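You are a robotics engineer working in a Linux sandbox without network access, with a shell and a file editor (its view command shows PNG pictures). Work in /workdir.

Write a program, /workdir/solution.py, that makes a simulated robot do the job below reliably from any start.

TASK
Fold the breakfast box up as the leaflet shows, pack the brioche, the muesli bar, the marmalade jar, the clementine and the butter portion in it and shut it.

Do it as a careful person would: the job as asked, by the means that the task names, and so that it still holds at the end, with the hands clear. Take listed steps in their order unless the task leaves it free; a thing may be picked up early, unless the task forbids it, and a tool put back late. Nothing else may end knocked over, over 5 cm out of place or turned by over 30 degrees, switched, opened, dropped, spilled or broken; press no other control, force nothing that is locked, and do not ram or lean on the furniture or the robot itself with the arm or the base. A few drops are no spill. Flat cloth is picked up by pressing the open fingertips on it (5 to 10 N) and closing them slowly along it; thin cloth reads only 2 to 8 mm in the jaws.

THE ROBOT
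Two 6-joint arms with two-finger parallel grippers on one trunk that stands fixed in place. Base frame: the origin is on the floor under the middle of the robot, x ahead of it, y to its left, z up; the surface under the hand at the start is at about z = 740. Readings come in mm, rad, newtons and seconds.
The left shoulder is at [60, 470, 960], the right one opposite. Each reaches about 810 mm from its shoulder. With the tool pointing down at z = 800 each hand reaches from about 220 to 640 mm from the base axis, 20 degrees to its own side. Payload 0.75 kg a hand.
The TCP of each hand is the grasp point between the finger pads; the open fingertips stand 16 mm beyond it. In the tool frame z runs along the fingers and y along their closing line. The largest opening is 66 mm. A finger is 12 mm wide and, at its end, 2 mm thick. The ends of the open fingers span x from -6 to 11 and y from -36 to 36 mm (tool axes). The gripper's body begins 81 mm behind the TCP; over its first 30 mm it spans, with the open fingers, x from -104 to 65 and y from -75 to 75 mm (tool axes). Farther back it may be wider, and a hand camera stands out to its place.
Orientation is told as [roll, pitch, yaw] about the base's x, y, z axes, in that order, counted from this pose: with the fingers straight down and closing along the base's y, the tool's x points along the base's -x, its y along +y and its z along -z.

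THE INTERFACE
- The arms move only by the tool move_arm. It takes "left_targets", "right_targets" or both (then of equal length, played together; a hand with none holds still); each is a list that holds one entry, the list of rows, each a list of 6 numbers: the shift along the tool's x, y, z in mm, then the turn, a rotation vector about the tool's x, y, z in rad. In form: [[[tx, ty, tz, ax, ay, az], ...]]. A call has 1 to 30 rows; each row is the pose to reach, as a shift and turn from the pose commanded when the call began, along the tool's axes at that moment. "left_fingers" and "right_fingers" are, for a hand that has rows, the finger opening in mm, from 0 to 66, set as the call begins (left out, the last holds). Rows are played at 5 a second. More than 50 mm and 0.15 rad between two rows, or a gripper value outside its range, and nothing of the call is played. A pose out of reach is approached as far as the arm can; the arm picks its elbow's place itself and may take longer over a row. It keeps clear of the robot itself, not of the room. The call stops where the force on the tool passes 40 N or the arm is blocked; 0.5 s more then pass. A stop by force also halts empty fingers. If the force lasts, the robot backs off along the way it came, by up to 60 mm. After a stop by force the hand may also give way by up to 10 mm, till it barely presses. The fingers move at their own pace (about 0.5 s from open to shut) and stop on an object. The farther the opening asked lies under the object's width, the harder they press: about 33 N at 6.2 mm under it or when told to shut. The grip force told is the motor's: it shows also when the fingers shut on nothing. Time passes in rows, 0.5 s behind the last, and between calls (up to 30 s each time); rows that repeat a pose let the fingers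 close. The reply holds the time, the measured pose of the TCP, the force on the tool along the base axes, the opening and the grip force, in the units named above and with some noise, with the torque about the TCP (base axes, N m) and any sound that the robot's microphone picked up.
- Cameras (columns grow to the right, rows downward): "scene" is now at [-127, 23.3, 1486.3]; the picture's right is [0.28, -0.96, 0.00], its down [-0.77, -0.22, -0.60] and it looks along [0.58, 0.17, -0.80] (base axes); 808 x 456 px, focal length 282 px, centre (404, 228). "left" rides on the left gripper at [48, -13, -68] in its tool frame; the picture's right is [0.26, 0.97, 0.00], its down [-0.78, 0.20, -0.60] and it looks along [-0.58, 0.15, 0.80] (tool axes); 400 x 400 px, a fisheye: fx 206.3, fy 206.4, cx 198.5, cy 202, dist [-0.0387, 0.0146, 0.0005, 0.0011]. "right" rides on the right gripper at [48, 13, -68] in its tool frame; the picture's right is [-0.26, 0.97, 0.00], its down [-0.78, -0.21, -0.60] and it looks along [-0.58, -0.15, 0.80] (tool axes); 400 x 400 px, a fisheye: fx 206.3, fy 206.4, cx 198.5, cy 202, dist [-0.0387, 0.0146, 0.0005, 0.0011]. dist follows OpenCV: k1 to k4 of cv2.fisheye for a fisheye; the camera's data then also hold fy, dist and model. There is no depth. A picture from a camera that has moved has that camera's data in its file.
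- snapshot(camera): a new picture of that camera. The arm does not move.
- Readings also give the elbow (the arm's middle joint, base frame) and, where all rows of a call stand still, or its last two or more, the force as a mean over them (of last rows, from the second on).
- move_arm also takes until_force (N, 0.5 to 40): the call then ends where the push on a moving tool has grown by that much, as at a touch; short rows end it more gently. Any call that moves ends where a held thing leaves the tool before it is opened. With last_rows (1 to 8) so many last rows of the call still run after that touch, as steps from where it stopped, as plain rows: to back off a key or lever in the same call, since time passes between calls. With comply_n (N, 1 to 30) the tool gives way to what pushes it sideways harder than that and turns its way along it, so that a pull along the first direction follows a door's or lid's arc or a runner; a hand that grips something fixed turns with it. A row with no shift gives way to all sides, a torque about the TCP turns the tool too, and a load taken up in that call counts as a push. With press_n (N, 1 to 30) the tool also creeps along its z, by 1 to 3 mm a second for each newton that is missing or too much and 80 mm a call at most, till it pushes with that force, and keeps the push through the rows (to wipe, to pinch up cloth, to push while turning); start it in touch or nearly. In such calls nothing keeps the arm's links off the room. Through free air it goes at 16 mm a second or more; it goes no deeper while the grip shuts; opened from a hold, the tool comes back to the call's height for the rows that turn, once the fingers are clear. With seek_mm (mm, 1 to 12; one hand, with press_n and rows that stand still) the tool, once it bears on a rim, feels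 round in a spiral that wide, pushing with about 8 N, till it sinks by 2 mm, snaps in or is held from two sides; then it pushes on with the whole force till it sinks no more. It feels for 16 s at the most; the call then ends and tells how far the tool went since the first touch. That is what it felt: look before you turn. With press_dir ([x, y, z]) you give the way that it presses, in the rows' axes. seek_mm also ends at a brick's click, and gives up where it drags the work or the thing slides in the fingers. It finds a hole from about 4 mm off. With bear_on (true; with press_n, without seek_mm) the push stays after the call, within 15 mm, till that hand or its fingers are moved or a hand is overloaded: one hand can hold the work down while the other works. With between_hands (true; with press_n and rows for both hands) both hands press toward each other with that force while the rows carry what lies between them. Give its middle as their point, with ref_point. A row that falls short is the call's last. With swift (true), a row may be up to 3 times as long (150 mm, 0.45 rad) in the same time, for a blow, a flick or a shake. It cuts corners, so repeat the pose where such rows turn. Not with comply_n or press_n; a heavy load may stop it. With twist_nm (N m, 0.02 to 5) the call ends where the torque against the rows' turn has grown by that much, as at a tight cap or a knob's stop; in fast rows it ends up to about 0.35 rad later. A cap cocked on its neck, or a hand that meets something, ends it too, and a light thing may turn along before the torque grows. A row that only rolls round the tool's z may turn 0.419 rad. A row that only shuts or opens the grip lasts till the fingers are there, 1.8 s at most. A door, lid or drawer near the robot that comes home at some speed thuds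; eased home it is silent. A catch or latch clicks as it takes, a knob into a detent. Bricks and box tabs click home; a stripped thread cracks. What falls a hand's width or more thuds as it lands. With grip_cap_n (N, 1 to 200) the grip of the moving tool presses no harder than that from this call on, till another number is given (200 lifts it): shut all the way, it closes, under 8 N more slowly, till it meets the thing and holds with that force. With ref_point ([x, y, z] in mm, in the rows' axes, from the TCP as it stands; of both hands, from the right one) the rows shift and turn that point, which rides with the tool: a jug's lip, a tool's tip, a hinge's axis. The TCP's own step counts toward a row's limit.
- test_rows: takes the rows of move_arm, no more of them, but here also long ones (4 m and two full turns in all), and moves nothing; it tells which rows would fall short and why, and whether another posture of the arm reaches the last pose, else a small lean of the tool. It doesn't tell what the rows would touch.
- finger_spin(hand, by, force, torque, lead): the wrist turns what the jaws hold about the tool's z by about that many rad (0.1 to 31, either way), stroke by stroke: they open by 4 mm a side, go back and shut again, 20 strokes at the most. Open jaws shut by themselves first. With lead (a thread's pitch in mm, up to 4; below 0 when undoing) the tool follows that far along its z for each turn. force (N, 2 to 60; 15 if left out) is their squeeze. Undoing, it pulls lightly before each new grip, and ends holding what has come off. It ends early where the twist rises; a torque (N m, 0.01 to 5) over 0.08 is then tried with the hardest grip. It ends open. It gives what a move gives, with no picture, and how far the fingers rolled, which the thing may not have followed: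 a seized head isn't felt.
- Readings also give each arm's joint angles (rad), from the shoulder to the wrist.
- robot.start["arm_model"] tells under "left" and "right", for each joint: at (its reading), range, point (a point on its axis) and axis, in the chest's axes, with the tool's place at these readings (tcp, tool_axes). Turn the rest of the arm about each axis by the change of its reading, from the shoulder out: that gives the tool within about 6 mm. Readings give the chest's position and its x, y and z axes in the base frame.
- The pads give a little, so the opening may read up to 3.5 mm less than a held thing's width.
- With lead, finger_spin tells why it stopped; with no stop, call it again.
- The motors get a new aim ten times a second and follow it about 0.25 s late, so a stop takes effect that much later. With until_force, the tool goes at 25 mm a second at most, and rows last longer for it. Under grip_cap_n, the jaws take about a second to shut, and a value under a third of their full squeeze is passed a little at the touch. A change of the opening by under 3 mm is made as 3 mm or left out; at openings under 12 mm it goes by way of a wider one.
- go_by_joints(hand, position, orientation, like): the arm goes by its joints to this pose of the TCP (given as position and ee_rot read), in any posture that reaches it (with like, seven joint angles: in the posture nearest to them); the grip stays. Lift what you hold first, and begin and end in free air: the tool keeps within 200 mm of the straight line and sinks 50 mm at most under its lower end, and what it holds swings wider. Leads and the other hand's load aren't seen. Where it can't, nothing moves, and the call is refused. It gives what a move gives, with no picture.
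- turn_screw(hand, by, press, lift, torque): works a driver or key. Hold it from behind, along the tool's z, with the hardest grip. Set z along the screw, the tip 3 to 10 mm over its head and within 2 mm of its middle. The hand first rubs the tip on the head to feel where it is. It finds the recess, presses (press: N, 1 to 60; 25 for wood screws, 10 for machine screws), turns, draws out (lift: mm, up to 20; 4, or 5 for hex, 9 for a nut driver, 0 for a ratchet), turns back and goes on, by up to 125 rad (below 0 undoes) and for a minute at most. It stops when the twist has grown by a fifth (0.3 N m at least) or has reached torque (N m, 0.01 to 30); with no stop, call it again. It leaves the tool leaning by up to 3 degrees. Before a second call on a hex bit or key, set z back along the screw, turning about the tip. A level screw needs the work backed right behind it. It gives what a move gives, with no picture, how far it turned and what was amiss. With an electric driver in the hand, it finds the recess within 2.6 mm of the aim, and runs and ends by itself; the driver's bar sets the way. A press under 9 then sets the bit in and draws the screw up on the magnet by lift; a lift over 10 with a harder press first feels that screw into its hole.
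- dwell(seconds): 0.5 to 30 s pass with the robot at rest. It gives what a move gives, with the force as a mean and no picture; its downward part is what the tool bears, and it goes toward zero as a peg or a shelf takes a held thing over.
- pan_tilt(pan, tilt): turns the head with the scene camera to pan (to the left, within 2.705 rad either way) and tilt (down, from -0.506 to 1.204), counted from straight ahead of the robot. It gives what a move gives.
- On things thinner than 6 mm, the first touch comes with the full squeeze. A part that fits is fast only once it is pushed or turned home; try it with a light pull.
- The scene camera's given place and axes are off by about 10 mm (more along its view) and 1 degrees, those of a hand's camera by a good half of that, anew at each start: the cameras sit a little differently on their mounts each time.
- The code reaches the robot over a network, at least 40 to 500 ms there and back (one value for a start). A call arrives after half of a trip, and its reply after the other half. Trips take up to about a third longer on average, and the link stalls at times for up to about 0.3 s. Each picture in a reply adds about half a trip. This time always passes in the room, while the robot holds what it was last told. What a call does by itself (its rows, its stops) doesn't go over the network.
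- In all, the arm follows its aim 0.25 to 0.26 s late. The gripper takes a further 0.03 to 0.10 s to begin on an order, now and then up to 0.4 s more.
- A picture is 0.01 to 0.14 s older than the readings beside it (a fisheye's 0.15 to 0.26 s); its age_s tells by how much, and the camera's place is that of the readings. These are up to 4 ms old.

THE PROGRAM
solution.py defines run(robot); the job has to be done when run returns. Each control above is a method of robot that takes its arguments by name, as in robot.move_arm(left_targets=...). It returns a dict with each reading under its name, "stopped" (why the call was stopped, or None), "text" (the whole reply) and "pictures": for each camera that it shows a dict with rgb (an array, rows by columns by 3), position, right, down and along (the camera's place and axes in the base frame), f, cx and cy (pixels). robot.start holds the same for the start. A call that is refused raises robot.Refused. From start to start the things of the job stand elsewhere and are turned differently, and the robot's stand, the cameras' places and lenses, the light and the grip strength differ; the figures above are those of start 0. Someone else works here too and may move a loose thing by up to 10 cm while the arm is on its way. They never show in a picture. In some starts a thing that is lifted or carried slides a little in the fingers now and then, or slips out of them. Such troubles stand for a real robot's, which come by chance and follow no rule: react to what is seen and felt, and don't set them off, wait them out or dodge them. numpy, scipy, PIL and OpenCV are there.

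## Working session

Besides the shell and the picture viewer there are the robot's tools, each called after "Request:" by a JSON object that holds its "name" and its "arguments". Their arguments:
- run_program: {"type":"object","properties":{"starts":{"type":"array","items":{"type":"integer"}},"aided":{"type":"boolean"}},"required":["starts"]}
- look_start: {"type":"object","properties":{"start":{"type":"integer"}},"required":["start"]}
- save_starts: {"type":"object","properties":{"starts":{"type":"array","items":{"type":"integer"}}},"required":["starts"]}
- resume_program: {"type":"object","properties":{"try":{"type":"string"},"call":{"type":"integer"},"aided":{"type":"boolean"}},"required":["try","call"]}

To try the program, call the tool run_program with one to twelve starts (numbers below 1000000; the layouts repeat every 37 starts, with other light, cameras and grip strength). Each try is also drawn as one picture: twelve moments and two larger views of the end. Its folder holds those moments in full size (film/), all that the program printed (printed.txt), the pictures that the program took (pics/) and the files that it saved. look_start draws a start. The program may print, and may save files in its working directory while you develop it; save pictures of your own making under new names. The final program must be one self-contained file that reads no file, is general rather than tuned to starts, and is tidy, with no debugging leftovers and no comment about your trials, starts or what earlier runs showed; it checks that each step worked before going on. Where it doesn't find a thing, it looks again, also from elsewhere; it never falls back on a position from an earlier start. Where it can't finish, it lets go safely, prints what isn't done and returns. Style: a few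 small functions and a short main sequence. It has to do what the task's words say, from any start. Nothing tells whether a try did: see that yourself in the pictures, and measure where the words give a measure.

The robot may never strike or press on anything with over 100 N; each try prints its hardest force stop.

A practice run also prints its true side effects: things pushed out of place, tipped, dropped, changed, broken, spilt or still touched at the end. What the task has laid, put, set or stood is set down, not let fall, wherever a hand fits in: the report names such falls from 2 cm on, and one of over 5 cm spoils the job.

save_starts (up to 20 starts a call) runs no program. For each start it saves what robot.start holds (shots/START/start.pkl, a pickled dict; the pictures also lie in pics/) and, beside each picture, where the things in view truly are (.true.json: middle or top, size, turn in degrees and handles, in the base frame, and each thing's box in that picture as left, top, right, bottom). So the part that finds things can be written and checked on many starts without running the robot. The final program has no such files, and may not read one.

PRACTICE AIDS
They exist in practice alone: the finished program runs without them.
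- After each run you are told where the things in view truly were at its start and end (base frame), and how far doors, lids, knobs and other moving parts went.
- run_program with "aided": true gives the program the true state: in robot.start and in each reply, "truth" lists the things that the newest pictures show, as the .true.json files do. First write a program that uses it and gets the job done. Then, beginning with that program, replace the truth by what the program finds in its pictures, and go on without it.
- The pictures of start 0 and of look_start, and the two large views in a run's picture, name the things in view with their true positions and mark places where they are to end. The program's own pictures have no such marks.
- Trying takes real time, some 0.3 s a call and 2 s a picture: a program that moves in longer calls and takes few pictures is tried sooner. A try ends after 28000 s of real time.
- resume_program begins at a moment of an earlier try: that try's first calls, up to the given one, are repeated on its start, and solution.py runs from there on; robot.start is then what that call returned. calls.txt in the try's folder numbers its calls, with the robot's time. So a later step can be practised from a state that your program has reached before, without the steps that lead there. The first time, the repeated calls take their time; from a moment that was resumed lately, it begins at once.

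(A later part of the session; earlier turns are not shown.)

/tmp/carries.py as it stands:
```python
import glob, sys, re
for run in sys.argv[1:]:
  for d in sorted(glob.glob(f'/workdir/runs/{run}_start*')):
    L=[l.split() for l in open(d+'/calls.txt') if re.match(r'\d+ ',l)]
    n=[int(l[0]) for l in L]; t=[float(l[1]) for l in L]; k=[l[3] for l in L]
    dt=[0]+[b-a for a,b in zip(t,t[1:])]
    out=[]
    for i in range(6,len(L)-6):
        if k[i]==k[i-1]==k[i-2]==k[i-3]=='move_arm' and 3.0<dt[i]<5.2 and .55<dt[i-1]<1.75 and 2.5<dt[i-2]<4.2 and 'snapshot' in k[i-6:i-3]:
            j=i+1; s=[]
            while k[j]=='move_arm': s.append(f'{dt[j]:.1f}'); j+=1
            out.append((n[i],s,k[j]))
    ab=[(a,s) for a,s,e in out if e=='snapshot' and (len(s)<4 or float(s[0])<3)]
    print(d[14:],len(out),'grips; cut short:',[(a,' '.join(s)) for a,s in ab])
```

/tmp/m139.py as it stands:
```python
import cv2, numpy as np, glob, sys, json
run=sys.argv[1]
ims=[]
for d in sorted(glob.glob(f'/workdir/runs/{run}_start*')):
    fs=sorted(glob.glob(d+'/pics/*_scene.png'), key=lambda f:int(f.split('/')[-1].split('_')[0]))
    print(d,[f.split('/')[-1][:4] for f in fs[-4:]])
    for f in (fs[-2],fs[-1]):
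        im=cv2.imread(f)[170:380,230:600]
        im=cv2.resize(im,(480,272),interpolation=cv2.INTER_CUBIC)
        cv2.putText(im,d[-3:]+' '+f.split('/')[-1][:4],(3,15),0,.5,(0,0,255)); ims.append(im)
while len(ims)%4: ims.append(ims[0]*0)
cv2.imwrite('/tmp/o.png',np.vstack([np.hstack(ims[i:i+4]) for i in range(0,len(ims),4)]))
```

Request:
{"name": "run_program", "arguments": {"starts": [3715,3716,3717,3718,3719,3721,3722,3723,3725,3729,3730,3733]}}

```text
start 3715: the program ran to its end; ended at 1609 s after 644 calls; force stops 0; side effects: none; picture: runs/153_start3715/film.png
truly, at the start (base frame, mm): breakfast box middle [354.0, -222.0, 741.0], turned 152.0 degrees; brioche middle [377.0, 75.0, 757.0], turned -137.0 degrees; breakfast box inside top [353.0, -223.0, 743.0], turned 152.0 degrees; muesli bar middle [452.0, 243.0, 749.0], turned -176.0 degrees; marmalade jar middle [551.0, 125.0, 760.0], turned 99.0 degrees; clementine middle [481.0, 157.0, 759.0], turned 93.0 degrees; butter portion middle [280.0, 189.0, 748.0], turned 55.0 degrees; breakfast box right front ear middle [297.0, -52.0, 741.0], turned to -0.0 degrees (shut 90.0, open 0.0); breakfast box front wall middle [413.0, -111.0, 741.0], turned to -0.0 degrees (shut 90.0, open 0.0); breakfast box right side middle [239.0, -160.0, 741.0], turned to 0.0 degrees (shut 90.0, open 0.0); breakfast box wall top middle [429.0, -83.0, 741.0], turned to -0.0 degrees (shut 90.0, open 0.0); breakfast box inner wall middle [444.0, -55.0, 741.0], turned to -0.0 degrees (shut 90.0, open 0.0); breakfast box right back ear middle [180.0, -268.0, 741.0], turned to 0.0 degrees (shut 90.0, open 0.0); breakfast box left front ear middle [527.0, -176.0, 741.0], turned to -0.0 degrees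 (shut 90.0, open 0.0); breakfast box back wall middle [294.0, -333.0, 741.0], turned to -0.0 degrees (shut 90.0, open 0.0); breakfast box left side middle [469.0, -284.0, 741.0], turned to 0.0 degrees (shut 90.0, open 0.0)
truly, at the end (base frame, mm): breakfast box inside top [393.0, -159.0, 743.0], turned -179.0 degrees; breakfast box back wall middle [395.0, -255.0, 771.0], turned to 87.8 degrees (shut 90.0, open 0.0); breakfast box left back ear middle [467.0, -250.0, 771.0], turned to 89.5 degrees (shut 90.0, open 0.0); breakfast box right back ear middle [323.0, -253.0, 771.0], turned to 89.5 degrees (shut 90.0, open 0.0); name card middle [302.0, 574.0, 766.0], turned -86.0 degrees; breakfast box lid middle [393.0, -165.0, 799.0], turned to 92.7 degrees (shut 90.0, open 0.0); hopper lid middle [416.0, 600.0, 756.0], turned -86.0 degrees; name card middle [254.0, 571.0, 766.0], turned -86.0 degrees; card holder middle [278.0, 572.0, 748.0], turned -86.0 degrees; breakfast box left lid wing middle [490.0, -159.0, 776.0], turned to 89.4 degrees (shut 90.0, open 0.0); breakfast box left side middle [494.0, -155.0, 771.0], turned to 89.6 degrees (shut 90.0, open 0.0); breakfast box right lid wing middle [296.0, -164.0, 776.0], turned to 89.7 degrees (shut 90.0, open 0.0); breakfast box right side middle [291.0, -160.0, 771.0], turned to 89.6 degrees (shut 90.0, open 0.0); leaflet middle [681.0, -174.0, 873.0], turned -81.0 degrees; cereal hopper middle [421.0, 734.0, 789.0], turned -86.0 degrees
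truly, parts that move: breakfast box right front ear turns from 90 (shut) to 0 (open) degrees: -0 at the start, -25.1 to 149.6 on the way, 89.6 at the end; breakfast box front wall turns from 90 (shut) to 0 (open) degrees: -0 at the start, -1.7 to 90.9 on the way, 89.6 at the end; breakfast box right side turns from 90 (shut) to 0 (open) degrees: 0 at the start, 0 to 146.5 on the way, 89.6 at the end; breakfast box wall top turns from 90 (shut) to 0 (open) degrees: -0 at the start, -0.1 to 92.6 on the way, 83.4 at the end; breakfast box inner wall turns from 90 (shut) to 0 (open) degrees: -0 at the start, -0 to 112.4 on the way, 95.8 at the end; breakfast box right back ear turns from 90 (shut) to 0 (open) degrees: 0 at the start, -24.3 to 150.3 on the way, 89.5 at the end; breakfast box left front ear turns from 90 (shut) to 0 (open) degrees: -0 at the start, -18.4 to 147.5 on the way, 89.6 at the end; breakfast box back wall turns from 90 (shut) to 0 (open) degrees: -0 at the start, -1.6 to 89.5 on the way, 87.8 at the end
The box is folded, packed and shut.

start 3716: the program ran to its end; ended at 1994 s after 753 calls; force stops 0; side effects: none; picture: runs/153_start3716/film.png
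truly, at the start (base frame, mm): breakfast box middle [409.0, -96.0, 741.0], turned 161.0 degrees; brioche middle [305.0, 179.0, 757.0], turned -148.0 degrees; breakfast box inside top [408.0, -97.0, 743.0], turned 161.0 degrees; muesli bar middle [596.0, 196.0, 749.0], turned -47.0 degrees; marmalade jar middle [399.0, 350.0, 760.0], turned -165.0 degrees; clementine middle [500.0, 303.0, 759.0], turned 75.0 degrees; butter portion middle [490.0, 191.0, 748.0], turned -84.0 degrees; breakfast box right side middle [285.0, -53.0, 741.0], turned to 0.0 degrees (shut 90.0, open 0.0); breakfast box right front ear middle [326.0, 63.0, 741.0], turned to -0.0 degrees (shut 90.0, open 0.0); breakfast box inner wall middle [471.0, 84.0, 741.0], turned to -0.0 degrees (shut 90.0, open 0.0); breakfast box right back ear middle [245.0, -169.0, 741.0], turned to 0.0 degrees (shut 90.0, open 0.0); breakfast box front wall middle [450.0, 23.0, 741.0], turned to -0.0 degrees (shut 90.0, open 0.0); breakfast box wall top middle [461.0, 54.0, 741.0], turned to -0.0 degrees (shut 90.0, open 0.0); breakfast box back wall middle [368.0, -215.0, 741.0], turned to -0.0 degrees (shut 90.0, open 0.0); breakfast box left side middle [532.0, -139.0, 741.0], turned to 0.0 degrees (shut 90.0, open 0.0); breakfast box left front ear middle [572.0, -23.0, 741.0], turned to -0.0 degrees (shut 90.0, open 0.0)
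truly, at the end (base frame, mm): breakfast box middle [400.0, -93.0, 741.0], turned -167.0 degrees; brioche middle [395.0, -151.0, 760.0], turned 14.0 degrees; breakfast box inside top [400.0, -94.0, 743.0], turned -167.0 degrees; muesli bar middle [395.0, -90.0, 752.0], turned -170.0 degrees; marmalade jar middle [431.0, -34.0, 763.0], turned -5.0 degrees; clementine middle [347.0, -48.0, 762.0], turned -152.0 degrees; butter portion middle [478.0, -115.0, 751.0], turned 104.0 degrees; breakfast box right back ear middle [351.0, -200.0, 771.0], turned to 89.5 degrees (shut 90.0, open 0.0); breakfast box back wall middle [423.0, -188.0, 771.0], turned to 87.8 degrees (shut 90.0, open 0.0); breakfast box left back ear middle [492.0, -167.0, 771.0], turned to 89.5 degrees (shut 90.0, open 0.0); breakfast box lid middle [402.0, -100.0, 799.0], turned to 92.6 degrees (shut 90.0, open 0.0); breakfast box right lid wing middle [306.0, -119.0, 776.0], turned to 89.6 degrees (shut 90.0, open 0.0); name card middle [341.0, 713.0, 766.0], turned -85.0 degrees
truly, parts that move: breakfast box right side turns from 90 (shut) to 0 (open) degrees: 0 at the start, -0.1 to 144.9 on the way, 89.7 at the end; breakfast box right front ear turns from 90 (shut) to 0 (open) degrees: -0 at the start, -21.3 to 150 on the way, 89.6 at the end; breakfast box inner wall turns from 90 (shut) to 0 (open) degrees: -0 at the start, -0.8 to 110.7 on the way, 96.6 at the end; breakfast box right back ear turns from 90 (shut) to 0 (open) degrees: 0 at the start, -20.1 to 149.7 on the way, 89.5 at the end; breakfast box front wall turns from 90 (shut) to 0 (open) degrees: -0 at the start, -1.9 to 90.5 on the way, 89.6 at the end; breakfast box wall top turns from 90 (shut) to 0 (open) degrees: -0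 at the start, -0.9 to 94.5 on the way, 82.6 at the end; breakfast box back wall turns from 90 (shut) to 0 (open) degrees: -0 at the start, -1.1 to 89.6 on the way, 87.8 at the end; breakfast box left side turns from 90 (shut) to 0 (open) degrees: 0 at the start, -0.1 to 145.8 on the way, 89.7 at the end
The box is folded, packed and shut.

start 3717: the program ran to its end; ended at 1663 s after 641 calls; force stops 0; side effects: none; picture: runs/153_start3717/film.png
truly, at the start (base frame, mm): breakfast box middle [360.0, -182.0, 741.0], turned 169.0 degrees; brioche middle [480.0, 138.0, 757.0], turned -50.0 degrees; breakfast box inside top [359.0, -183.0, 743.0], turned 169.0 degrees; muesli bar middle [288.0, 126.0, 749.0], turned 88.0 degrees; marmalade jar middle [543.0, 260.0, 760.0], turned -142.0 degrees; clementine middle [375.0, 284.0, 759.0], turned -52.0 degrees; butter portion middle [581.0, 125.0, 748.0], turned 34.0 degrees; breakfast box front wall middle [383.0, -58.0, 741.0], turned to -0.0 degrees (shut 90.0, open 0.0); breakfast box wall top middle [389.0, -26.0, 741.0], turned to -0.0 degrees (shut 90.0, open 0.0); breakfast box inner wall middle [395.0, 5.0, 741.0], turned to -0.0 degrees (shut 90.0, open 0.0); breakfast box right front ear middle [254.0, -37.0, 741.0], turned to -0.0 degrees (shut 90.0, open 0.0); breakfast box right side middle [231.0, -157.0, 741.0], turned to -0.0 degrees (shut 90.0, open 0.0); breakfast box left front ear middle [511.0, -86.0, 741.0], turned to -0.0 degrees (shut 90.0, open 0.0); breakfast box left side middle [488.0, -206.0, 741.0], turned to 0.0 degrees (shut 90.0, open 0.0); breakfast box back wall middle [336.0, -305.0, 741.0], turned to -0.0 degrees (shut 90.0, open 0.0); breakfast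 box right back ear middle [209.0, -278.0, 741.0], turned to 0.0 degrees (shut 90.0, open 0.0)
truly, at the end (base frame, mm): breakfast box inside top [395.0, -162.0, 743.0], turned -180.0 degrees; breakfast box back wall middle [395.0, -258.0, 771.0], turned to 89.3 degrees (shut 90.0, open 0.0); breakfast box left back ear middle [467.0, -254.0, 771.0], turned to 89.6 degrees (shut 90.0, open 0.0); breakfast box right back ear middle [322.0, -254.0, 771.0], turned to 89.6 degrees (shut 90.0, open 0.0); name card middle [446.0, 615.0, 766.0], turned -92.0 degrees; name card middle [398.0, 616.0, 766.0], turned -92.0 degrees; breakfast box lid middle [395.0, -166.0, 796.0], turned to 92.8 degrees (shut 90.0, open 0.0); card holder middle [422.0, 615.0, 748.0], turned -92.0 degrees; breakfast box left lid wing middle [492.0, -164.0, 773.0], turned to 88.7 degrees (shut 90.0, open 0.0); breakfast box left side middle [496.0, -161.0, 771.0], turned to 89.5 degrees (shut 90.0, open 0.0); hopper lid middle [562.0, 628.0, 756.0], turned -92.0 degrees; breakfast box right lid wing middle [297.0, -164.0, 773.0], turned to 88.6 degrees (shut 90.0, open 0.0); breakfast box right side middle [293.0, -161.0, 771.0], turned to 89.5 degrees (shut 90.0, open 0.0); leaflet middle [725.0, -215.0, 873.0], turned -86.0 degrees
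truly, parts that move: breakfast box front wall turns from 90 (shut) to 0 (open) degrees: -0 at the start, -2.6 to 90.7 on the way, 89.6 at the end; breakfast box wall top turns from 90 (shut) to 0 (open) degrees: -0 at the start, -1.1 to 93.3 on the way, 83.5 at the end; breakfast box inner wall turns from 90 (shut) to 0 (open) degrees: -0 at the start, -0.9 to 113.7 on the way, 95.7 at the end; breakfast box right front ear turns from 90 (shut) to 0 (open) degrees: -0 at the start, -23.9 to 149.9 on the way, 89.6 at the end; breakfast box right side turns from 90 (shut) to 0 (open) degrees: -0 at the start, -0.2 to 146 on the way, 89.5 at the end; breakfast box left front ear turns from 90 (shut) to 0 (open) degrees: -0 at the start, -19.4 to 148.1 on the way, 89.6 at the end; breakfast box left side turns from 90 (shut) to 0 (open) degrees: 0 at the start, -0.1 to 144.7 on the way, 89.5 at the end; breakfast box back wall turns from 90 (shut) to 0 (open) degrees: -0 at the start, -0.8 to 89.3 on the way, 89.3 at the end
The box is folded, packed and shut.

start 3718: the program ran to its end; ended at 2038 s after 700 calls; force stops 0; side effects: none; picture: runs/153_start3718/film.png
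truly, at the start (base frame, mm): breakfast box middle [370.0, -246.0, 741.0], turned 156.0 degrees; brioche middle [322.0, 50.0, 757.0], turned -106.0 degrees; breakfast box inside top [369.0, -247.0, 743.0], turned 156.0 degrees; muesli bar middle [396.0, 57.0, 749.0], turned -90.0 degrees; marmalade jar middle [471.0, 135.0, 760.0], turned -30.0 degrees; clementine middle [621.0, -82.0, 759.0], turned -126.0 degrees; butter portion middle [365.0, 205.0, 748.0], turned -7.0 degrees; breakfast box left side middle [489.0, -299.0, 741.0], turned to 0.0 degrees (shut 90.0, open 0.0); leaflet middle [637.0, -374.0, 873.0], turned -101.0 degrees; breakfast box left back ear middle [439.0, -411.0, 741.0], turned to 0.0 degrees (shut 90.0, open 0.0); breakfast box left front ear middle [539.0, -188.0, 741.0], turned to -0.0 degrees (shut 90.0, open 0.0); breakfast box back wall middle [318.0, -361.0, 741.0], turned to -0.0 degrees (shut 90.0, open 0.0); breakfast box front wall middle [422.0, -131.0, 741.0], turned to -0.0 degrees (shut 90.0, open 0.0); breakfast box wall top middle [435.0, -102.0, 741.0], turned to -0.0 degrees (shut 90.0, open 0.0); breakfast box inner wall middle [448.0, -73.0, 741.0], turned to -0.0 degrees (shut 90.0, open 0.0); breakfast box right side middle [251.0, -192.0, 741.0], turned to 0.0 degrees (shut 90.0, open 0.0)
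truly, at the end (base frame, mm): brioche middle [326.0, -205.0, 760.0], turned -1.0 degrees; breakfast box inside top [345.0, -148.0, 743.0], turned 180.0 degrees; leaflet middle [637.0, -374.0, 873.0], turned -101.0 degrees; name card middle [380.0, 524.0, 766.0], turned -94.0 degrees; name card middle [332.0, 527.0, 766.0], turned -94.0 degrees; breakfast box left back ear middle [417.0, -240.0, 771.0], turned to 89.5 degrees (shut 90.0, open 0.0); card holder middle [356.0, 526.0, 748.0], turned -94.0 degrees; hopper lid middle [497.0, 534.0, 756.0], turned -94.0 degrees; breakfast box back wall middle [345.0, -244.0, 771.0], turned to 87.8 degrees (shut 90.0, open 0.0); breakfast box right back ear middle [273.0, -239.0, 771.0], turned to 89.5 degrees (shut 90.0, open 0.0); breakfast box lid middle [345.0, -153.0, 800.0], turned to 91.9 degrees (shut 90.0, open 0.0); cereal hopper middle [521.0, 665.0, 789.0], turned -94.0 degrees; breakfast box left lid wing middle [443.0, -150.0, 777.0], turned to 89.1 degrees (shut 90.0, open 0.0); breakfast box left side middle [447.0, -146.0, 771.0], turned to 89.7 degrees (shut 90.0, open 0.0); cereal chute middle [412.0, 692.0, 782.0], turned -94.0 degrees; breakfast box right lid wing middle [248.0, -149.0, 777.0], turned to 89.6 degrees (shut 90.0, open 0.0)
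truly, parts that move: breakfast box left side turns from 90 (shut) to 0 (open) degrees: 0 at the start, -0.1 to 145.4 on the way, 89.7 at the end; breakfast box left back ear turns from 90 (shut) to 0 (open) degrees: 0 at the start, -22.8 to 146.5 on the way, 89.5 at the end; breakfast box left front ear turns from 90 (shut) to 0 (open) degrees: -0 at the start, -21.1 to 145.4 on the way, 89.6 at the end; breakfast box back wall turns from 90 (shut) to 0 (open) degrees: -0 at the start, -1.7 to 89 on the way, 87.8 at the end; breakfast box front wall turns from 90 (shut) to 0 (open) degrees: -0 at the start, -4.5 to 90.6 on the way, 89.5 at the end; breakfast box wall top turns from 90 (shut) to 0 (open) degrees: -0 at the start, -2.3 to 94.5 on the way, 84.1 at the end; breakfast box inner wall turns from 90 (shut) to 0 (open) degrees: -0 at the start, -2 to 111.9 on the way, 95.2 at the end; breakfast box right side turns from 90 (shut) to 0 (open) degrees: 0 at the start, 0 to 146.7 on the way, 89.7 at the end
The box is folded, packed and shut.

start 3719: the program ran to its end; ended at 2099 s after 730 calls; force stops 0; side effects: none; picture: runs/153_start3719/film.png
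truly, at the start (base frame, mm): breakfast box middle [342.0, -70.0, 741.0], turned -169.0 degrees; brioche middle [490.0, 267.0, 757.0], turned 38.0 degrees; breakfast box inside top [343.0, -71.0, 743.0], turned -169.0 degrees; muesli bar middle [566.0, 85.0, 749.0], turned 7.0 degrees; marmalade jar middle [583.0, 169.0, 760.0], turned -109.0 degrees; clementine middle [623.0, 247.0, 759.0], turned -2.0 degrees; butter portion middle [439.0, 167.0, 748.0], turned 92.0 degrees; breakfast box right side middle [214.0, -95.0, 741.0], turned to 0.0 degrees (shut 90.0, open 0.0); breakfast box right back ear middle [238.0, -215.0, 741.0], turned to 0.0 degrees (shut 90.0, open 0.0); breakfast box back wall middle [367.0, -193.0, 741.0], turned to -0.0 degrees (shut 90.0, open 0.0); breakfast box right front ear middle [190.0, 25.0, 741.0], turned to -0.0 degrees (shut 90.0, open 0.0); breakfast box front wall middle [318.0, 54.0, 741.0], turned to -0.0 degrees (shut 90.0, open 0.0); breakfast box wall top middle [311.0, 86.0, 741.0], turned to -0.0 degrees (shut 90.0, open 0.0); name card middle [399.0, 613.0, 766.0], turned -90.0 degrees; breakfast box left side middle [471.0, -44.0, 741.0], turned to 0.0 degrees (shut 90.0, open 0.0); breakfast box inner wall middle [305.0, 117.0, 741.0], turned to -0.0 degrees (shut 90.0, open 0.0)
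truly, at the end (base frame, mm): breakfast box inside top [393.0, -161.0, 743.0], turned -180.0 degrees; breakfast box back wall middle [393.0, -257.0, 771.0], turned to 87.8 degrees (shut 90.0, open 0.0); breakfast box left back ear middle [466.0, -253.0, 771.0], turned to 89.5 degrees (shut 90.0, open 0.0); breakfast box right back ear middle [321.0, -254.0, 771.0], turned to 89.5 degrees (shut 90.0, open 0.0); name card middle [399.0, 613.0, 766.0], turned -90.0 degrees; breakfast box lid middle [393.0, -167.0, 800.0], turned to 92.1 degrees (shut 90.0, open 0.0); name card middle [351.0, 613.0, 766.0], turned -90.0 degrees; leaflet middle [698.0, -297.0, 873.0], turned -87.0 degrees; card holder middle [375.0, 613.0, 748.0], turned -90.0 degrees; breakfast box left lid wing middle [490.0, -162.0, 777.0], turned to 89.7 degrees (shut 90.0, open 0.0); hopper lid middle [515.0, 629.0, 756.0], turned -90.0 degrees; breakfast box left side middle [494.0, -159.0, 771.0], turned to 89.7 degrees (shut 90.0, open 0.0); breakfast box right lid wing middle [296.0, -164.0, 777.0], turned to 90.4 degrees (shut 90.0, open 0.0); breakfast box right side middle [291.0, -161.0, 771.0], turned to 89.5 degrees (shut 90.0, open 0.0)
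truly, parts that move: breakfast box right side turns from 90 (shut) to 0 (open) degrees: 0 at the start, -0.1 to 146.8 on the way, 89.5 at the end; breakfast box right back ear turns from 90 (shut) to 0 (open) degrees: 0 at the start, -25.1 to 149.4 on the way, 89.5 at the end; breakfast box back wall turns from 90 (shut) to 0 (open) degrees: -0 at the start, -0.8 to 88.2 on the way, 87.8 at the end; breakfast box right front ear turns from 90 (shut) to 0 (open) degrees: -0 at the start, -26.3 to 150.3 on the way, 89.6 at the end; breakfast box front wall turns from 90 (shut) to 0 (open) degrees: -0 at the start, -2.6 to 90.6 on the way, 89.5 at the end; breakfast box wall top turns from 90 (shut) to 0 (open) degrees: -0 at the start, -0.7 to 94.1 on the way, 84.6 at the end; breakfast box left side turns from 90 (shut) to 0 (open) degrees: 0 at the start, -0.7 to 145.6 on the way, 89.7 at the end; breakfast box inner wall turns from 90 (shut) to 0 (open) degrees: -0 at the start, -0.5 to 110.8 on the way, 94.6 at the end
The box is folded, packed and shut.

start 3721: the program ran to its end; ended at 1700 s after 681 calls; force stops 0; side effects: none; picture: runs/153_start3721/film.png
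truly, at the start (base frame, mm): breakfast box middle [407.0, -193.0, 741.0], turned 177.0 degrees; brioche middle [589.0, 277.0, 757.0], turned -18.0 degrees; breakfast box inside top [406.0, -194.0, 743.0], turned 177.0 degrees; muesli bar middle [377.0, 296.0, 749.0], turned -19.0 degrees; marmalade jar middle [437.0, 172.0, 760.0], turned -49.0 degrees; clementine middle [598.0, 182.0, 759.0], turned -172.0 degrees; butter portion middle [511.0, 112.0, 748.0], turned 169.0 degrees; breakfast box right front ear middle [282.0, -64.0, 741.0], turned to -0.0 degrees (shut 90.0, open 0.0); breakfast box right side middle [276.0, -187.0, 741.0], turned to 0.0 degrees (shut 90.0, open 0.0); breakfast box front wall middle [412.0, -67.0, 741.0], turned to -0.0 degrees (shut 90.0, open 0.0); breakfast box wall top middle [414.0, -35.0, 741.0], turned to -0.0 degrees (shut 90.0, open 0.0); breakfast box inner wall middle [415.0, -3.0, 741.0], turned to -0.0 degrees (shut 90.0, open 0.0); breakfast box right back ear middle [271.0, -309.0, 741.0], turned to 0.0 degrees (shut 90.0, open 0.0); breakfast box left front ear middle [543.0, -76.0, 741.0], turned to -0.0 degrees (shut 90.0, open 0.0); breakfast box back wall middle [401.0, -318.0, 741.0], turned to -0.0 degrees (shut 90.0, open 0.0); breakfast box left side middle [537.0, -198.0, 741.0], turned to 0.0 degrees (shut 90.0, open 0.0)
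truly, at the end (base frame, mm): breakfast box inside top [440.0, -172.0, 743.0], turned -174.0 degrees; breakfast box back wall middle [449.0, -268.0, 771.0], turned to 87.8 degrees (shut 90.0, open 0.0); breakfast box right back ear middle [377.0, -271.0, 771.0], turned to 89.5 degrees (shut 90.0, open 0.0); breakfast box left back ear middle [521.0, -256.0, 771.0], turned to 89.5 degrees (shut 90.0, open 0.0); breakfast box lid middle [440.0, -177.0, 800.0], turned to 92.1 degrees (shut 90.0, open 0.0); name card middle [427.0, 620.0, 766.0], turned -92.0 degrees; name card middle [380.0, 622.0, 766.0], turned -92.0 degrees; card holder middle [403.0, 621.0, 748.0], turned -92.0 degrees; breakfast box right lid wing middle [343.0, -184.0, 777.0], turned to 89.5 degrees (shut 90.0, open 0.0); breakfast box right side middle [338.0, -181.0, 771.0], turned to 89.7 degrees (shut 90.0, open 0.0); breakfast box left lid wing middle [537.0, -164.0, 777.0], turned to 88.8 degrees (shut 90.0, open 0.0); hopper lid middle [544.0, 632.0, 756.0], turned -92.0 degrees; breakfast box left side middle [541.0, -160.0, 771.0], turned to 89.7 degrees (shut 90.0, open 0.0); breakfast box wall top middle [430.0, -77.0, 800.0], turned to 82.3 degrees (shut 90.0, open 0.0)
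truly, parts that move: breakfast box right front ear turns from 90 (shut) to 0 (open) degrees: -0 at the start, -21.6 to 150 on the way, 89.6 at the end; breakfast box right side turns from 90 (shut) to 0 (open) degrees: 0 at the start, 0 to 145.1 on the way, 89.7 at the end; breakfast box front wall turns from 90 (shut) to 0 (open) degrees: -0 at the start, -5.1 to 90.8 on the way, 89.6 at the end; breakfast box wall top turns from 90 (shut) to 0 (open) degrees: -0 at the start, -2.8 to 94.5 on the way, 82.3 at the end; breakfast box inner wall turns from 90 (shut) to 0 (open) degrees: -0 at the start, -2.4 to 116.8 on the way, 96.9 at the end; breakfast box right back ear turns from 90 (shut) to 0 (open) degrees: 0 at the start, -20.5 to 149.3 on the way, 89.5 at the end; breakfast box left front ear turns from 90 (shut) to 0 (open) degrees: -0 at the start, -21.3 to 149.3 on the way, 89.6 at the end; breakfast box back wall turns from 90 (shut) to 0 (open) degrees: -0 at the start, -0.8 to 87.9 on the way, 87.8 at the end
The box is folded, packed and shut.

start 3722: the program ran to its end; ended at 1989 s after 712 calls; force stops 0; side effects: none; picture: runs/153_start3722/film.png
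truly, at the start (base frame, mm): breakfast box middle [380.0, -331.0, 741.0], turned 166.0 degrees; brioche middle [354.0, 172.0, 757.0], turned -27.0 degrees; breakfast box inside top [380.0, -333.0, 743.0], turned 166.0 degrees; muesli bar middle [451.0, -13.0, 749.0], turned 54.0 degrees; marmalade jar middle [580.0, 3.0, 760.0], turned -98.0 degrees; clementine middle [472.0, 167.0, 759.0], turned -83.0 degrees; butter portion middle [221.0, 26.0, 748.0], turned -37.0 degrees; breakfast box left side middle [507.0, -363.0, 741.0], turned to 0.0 degrees (shut 90.0, open 0.0); breakfast box front wall middle [411.0, -209.0, 741.0], turned to -0.0 degrees (shut 90.0, open 0.0); breakfast box left front ear middle [537.0, -244.0, 741.0], turned to -0.0 degrees (shut 90.0, open 0.0); breakfast box wall top middle [419.0, -178.0, 741.0], turned to -0.0 degrees (shut 90.0, open 0.0); breakfast box back wall middle [350.0, -453.0, 741.0], turned to -0.0 degrees (shut 90.0, open 0.0); breakfast box left back ear middle [477.0, -482.0, 741.0], turned to 0.0 degrees (shut 90.0, open 0.0); breakfast box inner wall middle [427.0, -147.0, 741.0], turned to -0.0 degrees (shut 90.0, open 0.0); breakfast box right side middle [254.0, -299.0, 741.0], turned to 0.0 degrees (shut 90.0, open 0.0); breakfast box right front ear middle [284.0, -180.0, 741.0], turned to -0.0 degrees (shut 90.0, open 0.0)
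truly, at the end (base frame, mm): breakfast box inside top [441.0, -191.0, 743.0], turned -172.0 degrees; name card middle [349.0, 479.0, 766.0], turned -87.0 degrees; breakfast box right back ear middle [383.0, -292.0, 771.0], turned to 89.5 degrees (shut 90.0, open 0.0); breakfast box back wall middle [455.0, -286.0, 771.0], turned to 87.9 degrees (shut 90.0, open 0.0); name card middle [301.0, 477.0, 766.0], turned -87.0 degrees; hopper lid middle [464.0, 502.0, 756.0], turned -87.0 degrees; breakfast box left back ear middle [526.0, -271.0, 771.0], turned to 89.5 degrees (shut 90.0, open 0.0); breakfast box lid middle [442.0, -196.0, 798.0], turned to 93.1 degrees (shut 90.0, open 0.0); card holder middle [325.0, 478.0, 748.0], turned -87.0 degrees; cereal hopper middle [472.0, 636.0, 789.0], turned -87.0 degrees; breakfast box right lid wing middle [345.0, -207.0, 775.0], turned to 88.6 degrees (shut 90.0, open 0.0); breakfast box right side middle [340.0, -204.0, 771.0], turned to 89.6 degrees (shut 90.0, open 0.0); cereal chute middle [361.0, 650.0, 782.0], turned -87.0 degrees; breakfast box left lid wing middle [538.0, -179.0, 775.0], turned to 88.6 degrees (shut 90.0, open 0.0); leaflet middle [731.0, -327.0, 873.0], turned -96.0 degrees; breakfast box left side middle [542.0, -175.0, 771.0], turned to 89.6 degrees (shut 90.0, open 0.0)
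truly, parts that move: breakfast box left side turns from 90 (shut) to 0 (open) degrees: 0 at the start, -0.1 to 146.1 on the way, 89.6 at the end; breakfast box front wall turns from 90 (shut) to 0 (open) degrees: -0 at the start, -2.9 to 91 on the way, 89.6 at the end; breakfast box left front ear turns from 90 (shut) to 0 (open) degrees: -0 at the start, -22.8 to 149 on the way, 89.6 at the end; breakfast box wall top turns from 90 (shut) to 0 (open) degrees: -0 at the start, -1.1 to 91.8 on the way, 79.3 at the end; breakfast box back wall turns from 90 (shut) to 0 (open) degrees: -0 at the start, -1.7 to 88.1 on the way, 87.9 at the end; breakfast box left back ear turns from 90 (shut) to 0 (open) degrees: 0 at the start, -24.4 to 147.5 on the way, 89.5 at the end; breakfast box inner wall turns from 90 (shut) to 0 (open) degrees: -0 at the start, -0.9 to 117.7 on the way, 99.9 at the end; breakfast box right side turns from 90 (shut) to 0 (open) degrees: 0 at the start, 0 to 146.9 on the way, 89.6 at the end
The box is folded, packed and shut.

start 3723: the program ran to its end; ended at 1881 s after 666 calls; force stops 0; side effects: none; picture: runs/153_start3723/film.png
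truly, at the start (base frame, mm): breakfast box middle [326.0, -124.0, 741.0], turned 170.0 degrees; brioche middle [585.0, 60.0, 757.0], turned -9.0 degrees; breakfast box inside top [326.0, -125.0, 743.0], turned 170.0 degrees; muesli bar middle [499.0, 195.0, 749.0], turned 29.0 degrees; marmalade jar middle [380.0, 283.0, 760.0], turned -49.0 degrees; clementine middle [608.0, 209.0, 759.0], turned 6.0 degrees; butter portion middle [249.0, 243.0, 748.0], turned 108.0 degrees; breakfast box front wall middle [348.0, 0.0, 741.0], turned to -0.0 degrees (shut 90.0, open 0.0); breakfast box inner wall middle [359.0, 63.0, 741.0], turned to -0.0 degrees (shut 90.0, open 0.0); breakfast box right front ear middle [218.0, 19.0, 741.0], turned to -0.0 degrees (shut 90.0, open 0.0); breakfast box wall top middle [353.0, 32.0, 741.0], turned to -0.0 degrees (shut 90.0, open 0.0); breakfast box right side middle [197.0, -101.0, 741.0], turned to 0.0 degrees (shut 90.0, open 0.0); breakfast box left front ear middle [476.0, -25.0, 741.0], turned to -0.0 degrees (shut 90.0, open 0.0); breakfast box left side middle [455.0, -146.0, 741.0], turned to 0.0 degrees (shut 90.0, open 0.0); breakfast box back wall middle [304.0, -248.0, 741.0], turned to -0.0 degrees (shut 90.0, open 0.0); breakfast box right back ear middle [176.0, -222.0, 741.0], turned to 0.0 degrees (shut 90.0, open 0.0)
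truly, at the end (base frame, mm): breakfast box inside top [360.0, -137.0, 743.0], turned -178.0 degrees; name card middle [437.0, 589.0, 766.0], turned -96.0 degrees; breakfast box left back ear middle [435.0, -227.0, 771.0], turned to 89.5 degrees (shut 90.0, open 0.0); name card middle [389.0, 595.0, 766.0], turned -96.0 degrees; breakfast box back wall middle [363.0, -233.0, 771.0], turned to 87.7 degrees (shut 90.0, open 0.0); card holder middle [413.0, 592.0, 748.0], turned -96.0 degrees; leaflet middle [674.0, -274.0, 873.0], turned -97.0 degrees; breakfast box right back ear middle [290.0, -231.0, 771.0], turned to 89.5 degrees (shut 90.0, open 0.0); breakfast box lid middle [360.0, -143.0, 801.0], turned to 91.4 degrees (shut 90.0, open 0.0); hopper lid middle [554.0, 594.0, 756.0], turned -96.0 degrees; breakfast box left lid wing middle [458.0, -136.0, 778.0], turned to 88.8 degrees (shut 90.0, open 0.0); breakfast box left side middle [462.0, -133.0, 771.0], turned to 89.5 degrees (shut 90.0, open 0.0); breakfast box right lid wing middle [263.0, -141.0, 778.0], turned to 88.2 degrees (shut 90.0, open 0.0)
truly, parts that move: breakfast box front wall turns from 90 (shut) to 0 (open) degrees: -0 at the start, -2.8 to 90.7 on the way, 89.6 at the end; breakfast box inner wall turns from 90 (shut) to 0 (open) degrees: -0 at the start, -1.2 to 114.4 on the way, 96.1 at the end; breakfast box right front ear turns from 90 (shut) to 0 (open) degrees: -0 at the start, -24.8 to 149 on the way, 89.6 at the end; breakfast box wall top turns from 90 (shut) to 0 (open) degrees: -0 at the start, -1.5 to 93.7 on the way, 83.2 at the end; breakfast box right side turns from 90 (shut) to 0 (open) degrees: 0 at the start, 0 to 146.3 on the way, 89.6 at the end; breakfast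 box left front ear turns from 90 (shut) to 0 (open) degrees: -0 at the start, -21.8 to 148.9 on the way, 89.6 at the end; breakfast box left side turns from 90 (shut) to 0 (open) degrees: 0 at the start, -0.1 to 145.7 on the way, 89.5 at the end; breakfast box back wall turns from 90 (shut) to 0 (open) degrees: -0 at the start, -1.1 to 88.6 on the way, 87.7 at the end
The box is folded, packed and shut.

start 3725: the program ran to its end; ended at 1940 s after 787 calls; force stops 0; side effects: none; picture: runs/153_start3725/film.png
truly, at the start (base frame, mm): breakfast box middle [379.0, -175.0, 741.0], turned -168.0 degrees; brioche middle [342.0, 240.0, 757.0], turned 174.0 degrees; breakfast box inside top [379.0, -177.0, 743.0], turned -168.0 degrees; muesli bar middle [370.0, 100.0, 749.0], turned -168.0 degrees; marmalade jar middle [591.0, 244.0, 760.0], turned -67.0 degrees; clementine middle [520.0, 116.0, 759.0], turned 28.0 degrees; butter portion middle [505.0, 250.0, 748.0], turned -15.0 degrees; breakfast box inner wall middle [341.0, 11.0, 741.0], turned to -0.0 degrees (shut 90.0, open 0.0); breakfast box wall top middle [347.0, -20.0, 741.0], turned to -0.0 degrees (shut 90.0, open 0.0); breakfast box right front ear middle [226.0, -82.0, 741.0], turned to -0.0 degrees (shut 90.0, open 0.0); breakfast box front wall middle [354.0, -52.0, 741.0], turned to -0.0 degrees (shut 90.0, open 0.0); breakfast box right side middle [251.0, -202.0, 741.0], turned to 0.0 degrees (shut 90.0, open 0.0); breakfast box left front ear middle [482.0, -29.0, 741.0], turned to -0.0 degrees (shut 90.0, open 0.0); breakfast box right back ear middle [276.0, -322.0, 741.0], turned to 0.0 degrees (shut 90.0, open 0.0); breakfast box left side middle [507.0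, -149.0, 741.0], turned to 0.0 degrees (shut 90.0, open 0.0); breakfast box back wall middle [405.0, -298.0, 741.0], turned to -0.0 degrees (shut 90.0, open 0.0)
truly, at the end (base frame, mm): breakfast box inside top [437.0, -183.0, 743.0], turned -173.0 degrees; breakfast box back wall middle [448.0, -278.0, 771.0], turned to 87.9 degrees (shut 90.0, open 0.0); breakfast box right back ear middle [376.0, -282.0, 771.0], turned to 89.5 degrees (shut 90.0, open 0.0); breakfast box left back ear middle [520.0, -265.0, 771.0], turned to 89.5 degrees (shut 90.0, open 0.0); breakfast box lid middle [438.0, -188.0, 797.0], turned to 93.7 degrees (shut 90.0, open 0.0); name card middle [443.0, 605.0, 766.0], turned -93.0 degrees; name card middle [395.0, 607.0, 766.0], turned -93.0 degrees; breakfast box right lid wing middle [340.0, -197.0, 774.0], turned to 89.0 degrees (shut 90.0, open 0.0); card holder middle [419.0, 606.0, 748.0], turned -93.0 degrees; breakfast box right side middle [336.0, -193.0, 771.0], turned to 89.6 degrees (shut 90.0, open 0.0); breakfast box left lid wing middle [534.0, -174.0, 774.0], turned to 89.5 degrees (shut 90.0, open 0.0); breakfast box left side middle [538.0, -169.0, 771.0], turned to 89.6 degrees (shut 90.0, open 0.0); hopper lid middle [559.0, 616.0, 756.0], turned -93.0 degrees; breakfast box wall top middle [426.0, -88.0, 800.0], turned to 82.0 degrees (shut 90.0, open 0.0); breakfast box lid flap middle [427.0, -96.0, 770.0], turned to 86.2 degrees (shut 90.0, open 0.0); breakfast box inner wall middle [426.0, -92.0, 772.0], turned to 97.3 degrees (shut 90.0, open 0.0)
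truly, parts that move: breakfast box inner wall turns from 90 (shut) to 0 (open) degrees: -0 at the start, -0.2 to 115.1 on the way, 97.3 at the end; breakfast box wall top turns from 90 (shut) to 0 (open) degrees: -0 at the start, -0.4 to 93.4 on the way, 82 at the end; breakfast box right front ear turns from 90 (shut) to 0 (open) degrees: -0 at the start, -25.8 to 150.2 on the way, 89.6 at the end; breakfast box front wall turns from 90 (shut) to 0 (open) degrees: -0 at the start, -2 to 90.7 on the way, 89.6 at the end; breakfast box right side turns from 90 (shut) to 0 (open) degrees: 0 at the start, -0.1 to 146.5 on the way, 89.6 at the end; breakfast box left front ear turns from 90 (shut) to 0 (open) degrees: -0 at the start, -22.8 to 149.5 on the way, 89.6 at the end; breakfast box right back ear turns from 90 (shut) to 0 (open) degrees: 0 at the start, -24.3 to 148.6 on the way, 89.5 at the end; breakfast box left side turns from 90 (shut) to 0 (open) degrees: 0 at the start, -0.5 to 146.1 on the way, 89.6 at the end
The box is folded, packed and shut.

start 3729: the program ran to its end; ended at 1795 s after 693 calls; force stops 1, the hardest at 42 N; side effects: none; picture: runs/153_start3729/film.png
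truly, at the start (base frame, mm): breakfast box middle [432.0, -232.0, 741.0], turned 171.0 degrees; brioche middle [317.0, 50.0, 757.0], turned -101.0 degrees; breakfast box inside top [432.0, -234.0, 743.0], turned 171.0 degrees; muesli bar middle [415.0, 135.0, 749.0], turned 89.0 degrees; marmalade jar middle [489.0, 151.0, 760.0], turned 106.0 degrees; clementine middle [597.0, 176.0, 759.0], turned -37.0 degrees; butter portion middle [271.0, 152.0, 748.0], turned -176.0 degrees; breakfast box right front ear middle [322.0, -91.0, 741.0], turned to -0.0 degrees (shut 90.0, open 0.0); breakfast box front wall middle [451.0, -107.0, 741.0], turned to -0.0 degrees (shut 90.0, open 0.0); breakfast box right side middle [303.0, -212.0, 741.0], turned to 0.0 degrees (shut 90.0, open 0.0); breakfast box wall top middle [456.0, -75.0, 741.0], turned to -0.0 degrees (shut 90.0, open 0.0); breakfast box inner wall middle [461.0, -44.0, 741.0], turned to -0.0 degrees (shut 90.0, open 0.0); breakfast box right back ear middle [285.0, -333.0, 741.0], turned to 0.0 degrees (shut 90.0, open 0.0); breakfast box left front ear middle [580.0, -130.0, 741.0], turned to -0.0 degrees (shut 90.0, open 0.0); breakfast box back wall middle [413.0, -356.0, 741.0], turned to -0.0 degrees (shut 90.0, open 0.0); breakfast box left side middle [562.0, -252.0, 741.0], turned to 0.0 degrees (shut 90.0, open 0.0)
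truly, at the end (base frame, mm): breakfast box inside top [438.0, -177.0, 743.0], turned -174.0 degrees; breakfast box back wall middle [448.0, -272.0, 771.0], turned to 87.9 degrees (shut 90.0, open 0.0); breakfast box right back ear middle [375.0, -276.0, 771.0], turned to 89.5 degrees (shut 90.0, open 0.0); name card middle [370.0, 572.0, 766.0], turned -87.0 degrees; breakfast box left back ear middle [519.0, -261.0, 771.0], turned to 89.5 degrees (shut 90.0, open 0.0); breakfast box lid middle [438.0, -182.0, 798.0], turned to 92.9 degrees (shut 90.0, open 0.0); name card middle [322.0, 569.0, 766.0], turned -87.0 degrees; card holder middle [346.0, 570.0, 748.0], turned -87.0 degrees; hopper lid middle [485.0, 595.0, 756.0], turned -87.0 degrees; breakfast box right lid wing middle [341.0, -189.0, 775.0], turned to 89.7 degrees (shut 90.0, open 0.0); breakfast box right side middle [336.0, -186.0, 771.0], turned to 89.6 degrees (shut 90.0, open 0.0); breakfast box left lid wing middle [534.0, -169.0, 775.0], turned to 90.2 degrees (shut 90.0, open 0.0); breakfast box left side middle [539.0, -164.0, 771.0], turned to 89.6 degrees (shut 90.0, open 0.0); breakfast box wall top middle [427.0, -82.0, 800.0], turned to 81.9 degrees (shut 90.0, open 0.0); cereal hopper middle [493.0, 728.0, 789.0], turned -87.0 degrees; breakfast box lid flap middle [428.0, -91.0, 772.0], turned to 86.9 degrees (shut 90.0, open 0.0)
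truly, parts that move: breakfast box right front ear turns from 90 (shut) to 0 (open) degrees: -0 at the start, -23.2 to 150.1 on the way, 89.6 at the end; breakfast box front wall turns from 90 (shut) to 0 (open) degrees: -0 at the start, -2.8 to 90.8 on the way, 89.6 at the end; breakfast box right side turns from 90 (shut) to 0 (open) degrees: 0 at the start, 0 to 145.8 on the way, 89.6 at the end; breakfast box wall top turns from 90 (shut) to 0 (open) degrees: -0 at the start, -1.1 to 91.6 on the way, 81.9 at the end; breakfast box inner wall turns from 90 (shut) to 0 (open) degrees: -0 at the start, -0.9 to 112.3 on the way, 97.3 at the end; breakfast box right back ear turns from 90 (shut) to 0 (open) degrees: 0 at the start, -22.3 to 149.2 on the way, 89.5 at the end; breakfast box left front ear turns from 90 (shut) to 0 (open) degrees: -0 at the start, -21.7 to 148.9 on the way, 89.6 at the end; breakfast box back wall turns from 90 (shut) to 0 (open) degrees: -0 at the start, -0.6 to 87.9 on the way, 87.9 at the end
The box is folded, packed and shut.

start 3730: the program ran to its end; ended at 1865 s after 718 calls; force stops 0; side effects: none; picture: runs/153_start3730/film.png
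truly, at the start (base frame, mm): breakfast box middle [364.0, -286.0, 741.0], turned 152.0 degrees; brioche middle [318.0, 40.0, 757.0], turned 83.0 degrees; breakfast box inside top [363.0, -288.0, 743.0], turned 152.0 degrees; muesli bar middle [444.0, 91.0, 749.0], turned 109.0 degrees; marmalade jar middle [627.0, 123.0, 760.0], turned -54.0 degrees; clementine middle [531.0, -10.0, 759.0], turned -69.0 degrees; butter portion middle [407.0, -8.0, 748.0], turned -161.0 degrees; breakfast box left side middle [479.0, -347.0, 741.0], turned to 0.0 degrees (shut 90.0, open 0.0); breakfast box right front ear middle [306.0, -117.0, 741.0], turned to -0.0 degrees (shut 90.0, open 0.0); breakfast box back wall middle [305.0, -397.0, 741.0], turned to -0.0 degrees (shut 90.0, open 0.0); breakfast box left back ear middle [422.0, -456.0, 741.0], turned to 0.0 degrees (shut 90.0, open 0.0); breakfast box front wall middle [423.0, -175.0, 741.0], turned to -0.0 degrees (shut 90.0, open 0.0); breakfast box left front ear middle [536.0, -239.0, 741.0], turned to -0.0 degrees (shut 90.0, open 0.0); breakfast box inner wall middle [453.0, -118.0, 741.0], turned to -0.0 degrees (shut 90.0, open 0.0); breakfast box wall top middle [438.0, -146.0, 741.0], turned to -0.0 degrees (shut 90.0, open 0.0); breakfast box right side middle [248.0, -225.0, 741.0], turned to 0.0 degrees (shut 90.0, open 0.0)
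truly, at the end (base frame, mm): breakfast box inside top [418.0, -192.0, 743.0], turned 179.0 degrees; name card middle [418.0, 506.0, 766.0], turned -96.0 degrees; name card middle [465.0, 502.0, 766.0], turned -96.0 degrees; breakfast box back wall middle [416.0, -288.0, 771.0], turned to 87.8 degrees (shut 90.0, open 0.0); card holder middle [442.0, 504.0, 748.0], turned -96.0 degrees; breakfast box left back ear middle [488.0, -285.0, 771.0], turned to 89.5 degrees (shut 90.0, open 0.0); breakfast box right back ear middle [343.0, -282.0, 771.0], turned to 89.5 degrees (shut 90.0, open 0.0); breakfast box lid middle [418.0, -197.0, 799.0], turned to 92.5 degrees (shut 90.0, open 0.0); hopper lid middle [583.0, 507.0, 756.0], turned -96.0 degrees; breakfast box left lid wing middle [515.0, -196.0, 776.0], turned to 90.3 degrees (shut 90.0, open 0.0); breakfast box left side middle [519.0, -192.0, 771.0], turned to 89.7 degrees (shut 90.0, open 0.0); breakfast box right lid wing middle [321.0, -191.0, 776.0], turned to 90.5 degrees (shut 90.0, open 0.0); cereal chute middle [503.0, 669.0, 782.0], turned -96.0 degrees; breakfast box right side middle [316.0, -188.0, 771.0], turned to 89.7 degrees (shut 90.0, open 0.0); cereal hopper middle [610.0, 638.0, 789.0], turned -96.0 degrees; paddle wheel middle [404.0, 679.0, 760.0], turned -96.0 degrees
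truly, parts that move: breakfast box left side turns from 90 (shut) to 0 (open) degrees: 0 at the start, 0 to 145.4 on the way, 89.7 at the end; breakfast box right front ear turns from 90 (shut) to 0 (open) degrees: -0 at the start, -24.8 to 149.3 on the way, 89.6 at the end; breakfast box back wall turns from 90 (shut) to 0 (open) degrees: -0 at the start, -1.4 to 88.2 on the way, 87.8 at the end; breakfast box left back ear turns from 90 (shut) to 0 (open) degrees: 0 at the start, -23 to 148.8 on the way, 89.5 at the end; breakfast box front wall turns from 90 (shut) to 0 (open) degrees: -0 at the start, -3.1 to 91.2 on the way, 89.5 at the end; breakfast box left front ear turns from 90 (shut) to 0 (open) degrees: -0 at the start, -21.2 to 149.3 on the way, 89.6 at the end; breakfast box inner wall turns from 90 (shut) to 0 (open) degrees: -0 at the start, -1.2 to 117.7 on the way, 95.5 at the end; breakfast box wall top turns from 90 (shut) to 0 (open) degrees: -0 at the start, -1.4 to 94.6 on the way, 83.8 at the end
The box is folded, packed and shut.

start 3733: the program ran to its end; ended at 1671 s after 711 calls; force stops 0; side effects: none; picture: runs/153_start3733/film.png
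truly, at the start (base frame, mm): breakfast box middle [360.0, -122.0, 741.0], turned -173.0 degrees; brioche middle [311.0, 176.0, 757.0], turned 73.0 degrees; breakfast box inside top [360.0, -124.0, 743.0], turned -173.0 degrees; muesli bar middle [549.0, 117.0, 749.0], turned 4.0 degrees; marmalade jar middle [570.0, 228.0, 760.0], turned -117.0 degrees; clementine middle [396.0, 250.0, 759.0], turned -3.0 degrees; butter portion middle [497.0, 183.0, 748.0], turned -64.0 degrees; breakfast box front wall middle [345.0, 2.0, 741.0], turned to -0.0 degrees (shut 90.0, open 0.0); breakfast box right side middle [230.0, -138.0, 741.0], turned to 0.0 degrees (shut 90.0, open 0.0); breakfast box wall top middle [342.0, 35.0, 741.0], turned to -0.0 degrees (shut 90.0, open 0.0); breakfast box right front ear middle [216.0, -16.0, 741.0], turned to -0.0 degrees (shut 90.0, open 0.0); breakfast box back wall middle [375.0, -247.0, 741.0], turned to -0.0 degrees (shut 90.0, open 0.0); breakfast box left side middle [490.0, -107.0, 741.0], turned to 0.0 degrees (shut 90.0, open 0.0); breakfast box inner wall middle [338.0, 66.0, 741.0], turned to -0.0 degrees (shut 90.0, open 0.0); breakfast box left front ear middle [475.0, 15.0, 741.0], turned to -0.0 degrees (shut 90.0, open 0.0); breakfast box right back ear middle [245.0, -260.0, 741.0], turned to 0.0 degrees (shut 90.0, open 0.0)
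truly, at the end (base frame, mm): breakfast box middle [450.0, -125.0, 741.0], turned -173.0 degrees; breakfast box inside top [451.0, -127.0, 743.0], turned -173.0 degrees; breakfast box right back ear middle [389.0, -226.0, 771.0], turned to 89.5 degrees (shut 90.0, open 0.0); breakfast box back wall middle [462.0, -222.0, 771.0], turned to 87.8 degrees (shut 90.0, open 0.0); breakfast box left back ear middle [533.0, -210.0, 771.0], turned to 89.5 degrees (shut 90.0, open 0.0); breakfast box lid middle [451.0, -132.0, 799.0], turned to 92.2 degrees (shut 90.0, open 0.0); name card middle [335.0, 654.0, 766.0], turned -85.0 degrees; name card middle [287.0, 650.0, 766.0], turned -85.0 degrees; breakfast box right lid wing middle [354.0, -140.0, 776.0], turned to 88.9 degrees (shut 90.0, open 0.0); card holder middle [311.0, 652.0, 748.0], turned -85.0 degrees; breakfast box right side middle [349.0, -137.0, 771.0], turned to 89.7 degrees (shut 90.0, open 0.0); hopper lid middle [449.0, 681.0, 756.0], turned -85.0 degrees; breakfast box left lid wing middle [548.0, -117.0, 776.0], turned to 88.3 degrees (shut 90.0, open 0.0)
truly, parts that move: breakfast box front wall turns from 90 (shut) to 0 (open) degrees: -0 at the start, -2.5 to 90.8 on the way, 89.6 at the end; breakfast box right side turns from 90 (shut) to 0 (open) degrees: 0 at the start, -0.1 to 144.8 on the way, 89.7 at the end; breakfast box wall top turns from 90 (shut) to 0 (open) degrees: -0 at the start, -1 to 93.9 on the way, 81.6 at the end; breakfast box right front ear turns from 90 (shut) to 0 (open) degrees: -0 at the start, -19.4 to 149.6 on the way, 89.6 at the end; breakfast box back wall turns from 90 (shut) to 0 (open) degrees: -0 at the start, -0.7 to 88.5 on the way, 87.8 at the end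; breakfast box left side turns from 90 (shut) to 0 (open) degrees: 0 at the start, -0.1 to 145.4 on the way, 89.7 at the end; breakfast box inner wall turns from 90 (shut) to 0 (open) degrees: -0 at the start, -0.7 to 117 on the way, 97.6 at the end; breakfast box left front ear turns from 90 (shut) to 0 (open) degrees: -0 at the start, -21.1 to 148 on the way, 89.6 at the end
The box is folded, packed and shut.
```

```bash
cd /workdir; cmp solution.py /tmp/sol_153.py && cmp solution.py runs/153_start3715/solution.py && echo same; python /tmp/carries.py 153; python /tmp/m139.py 153 >/dev/null
```

```text
same
153_start3715 10 grips; cut short: [(504, '2.7 3.3 5.7')]
153_start3716 9 grips; cut short: []
153_start3717 8 grips; cut short: []
153_start3718 12 grips; cut short: []
153_start3719 9 grips; cut short: []
153_start3721 10 grips; cut short: []
153_start3722 11 grips; cut short: []
153_start3723 10 grips; cut short: []
153_start3725 11 grips; cut short: [(642, '3.0 3.3 3.0')]
153_start3729 11 grips; cut short: []
153_start3730 13 grips; cut short: []
153_start3733 10 grips; cut short: []
```

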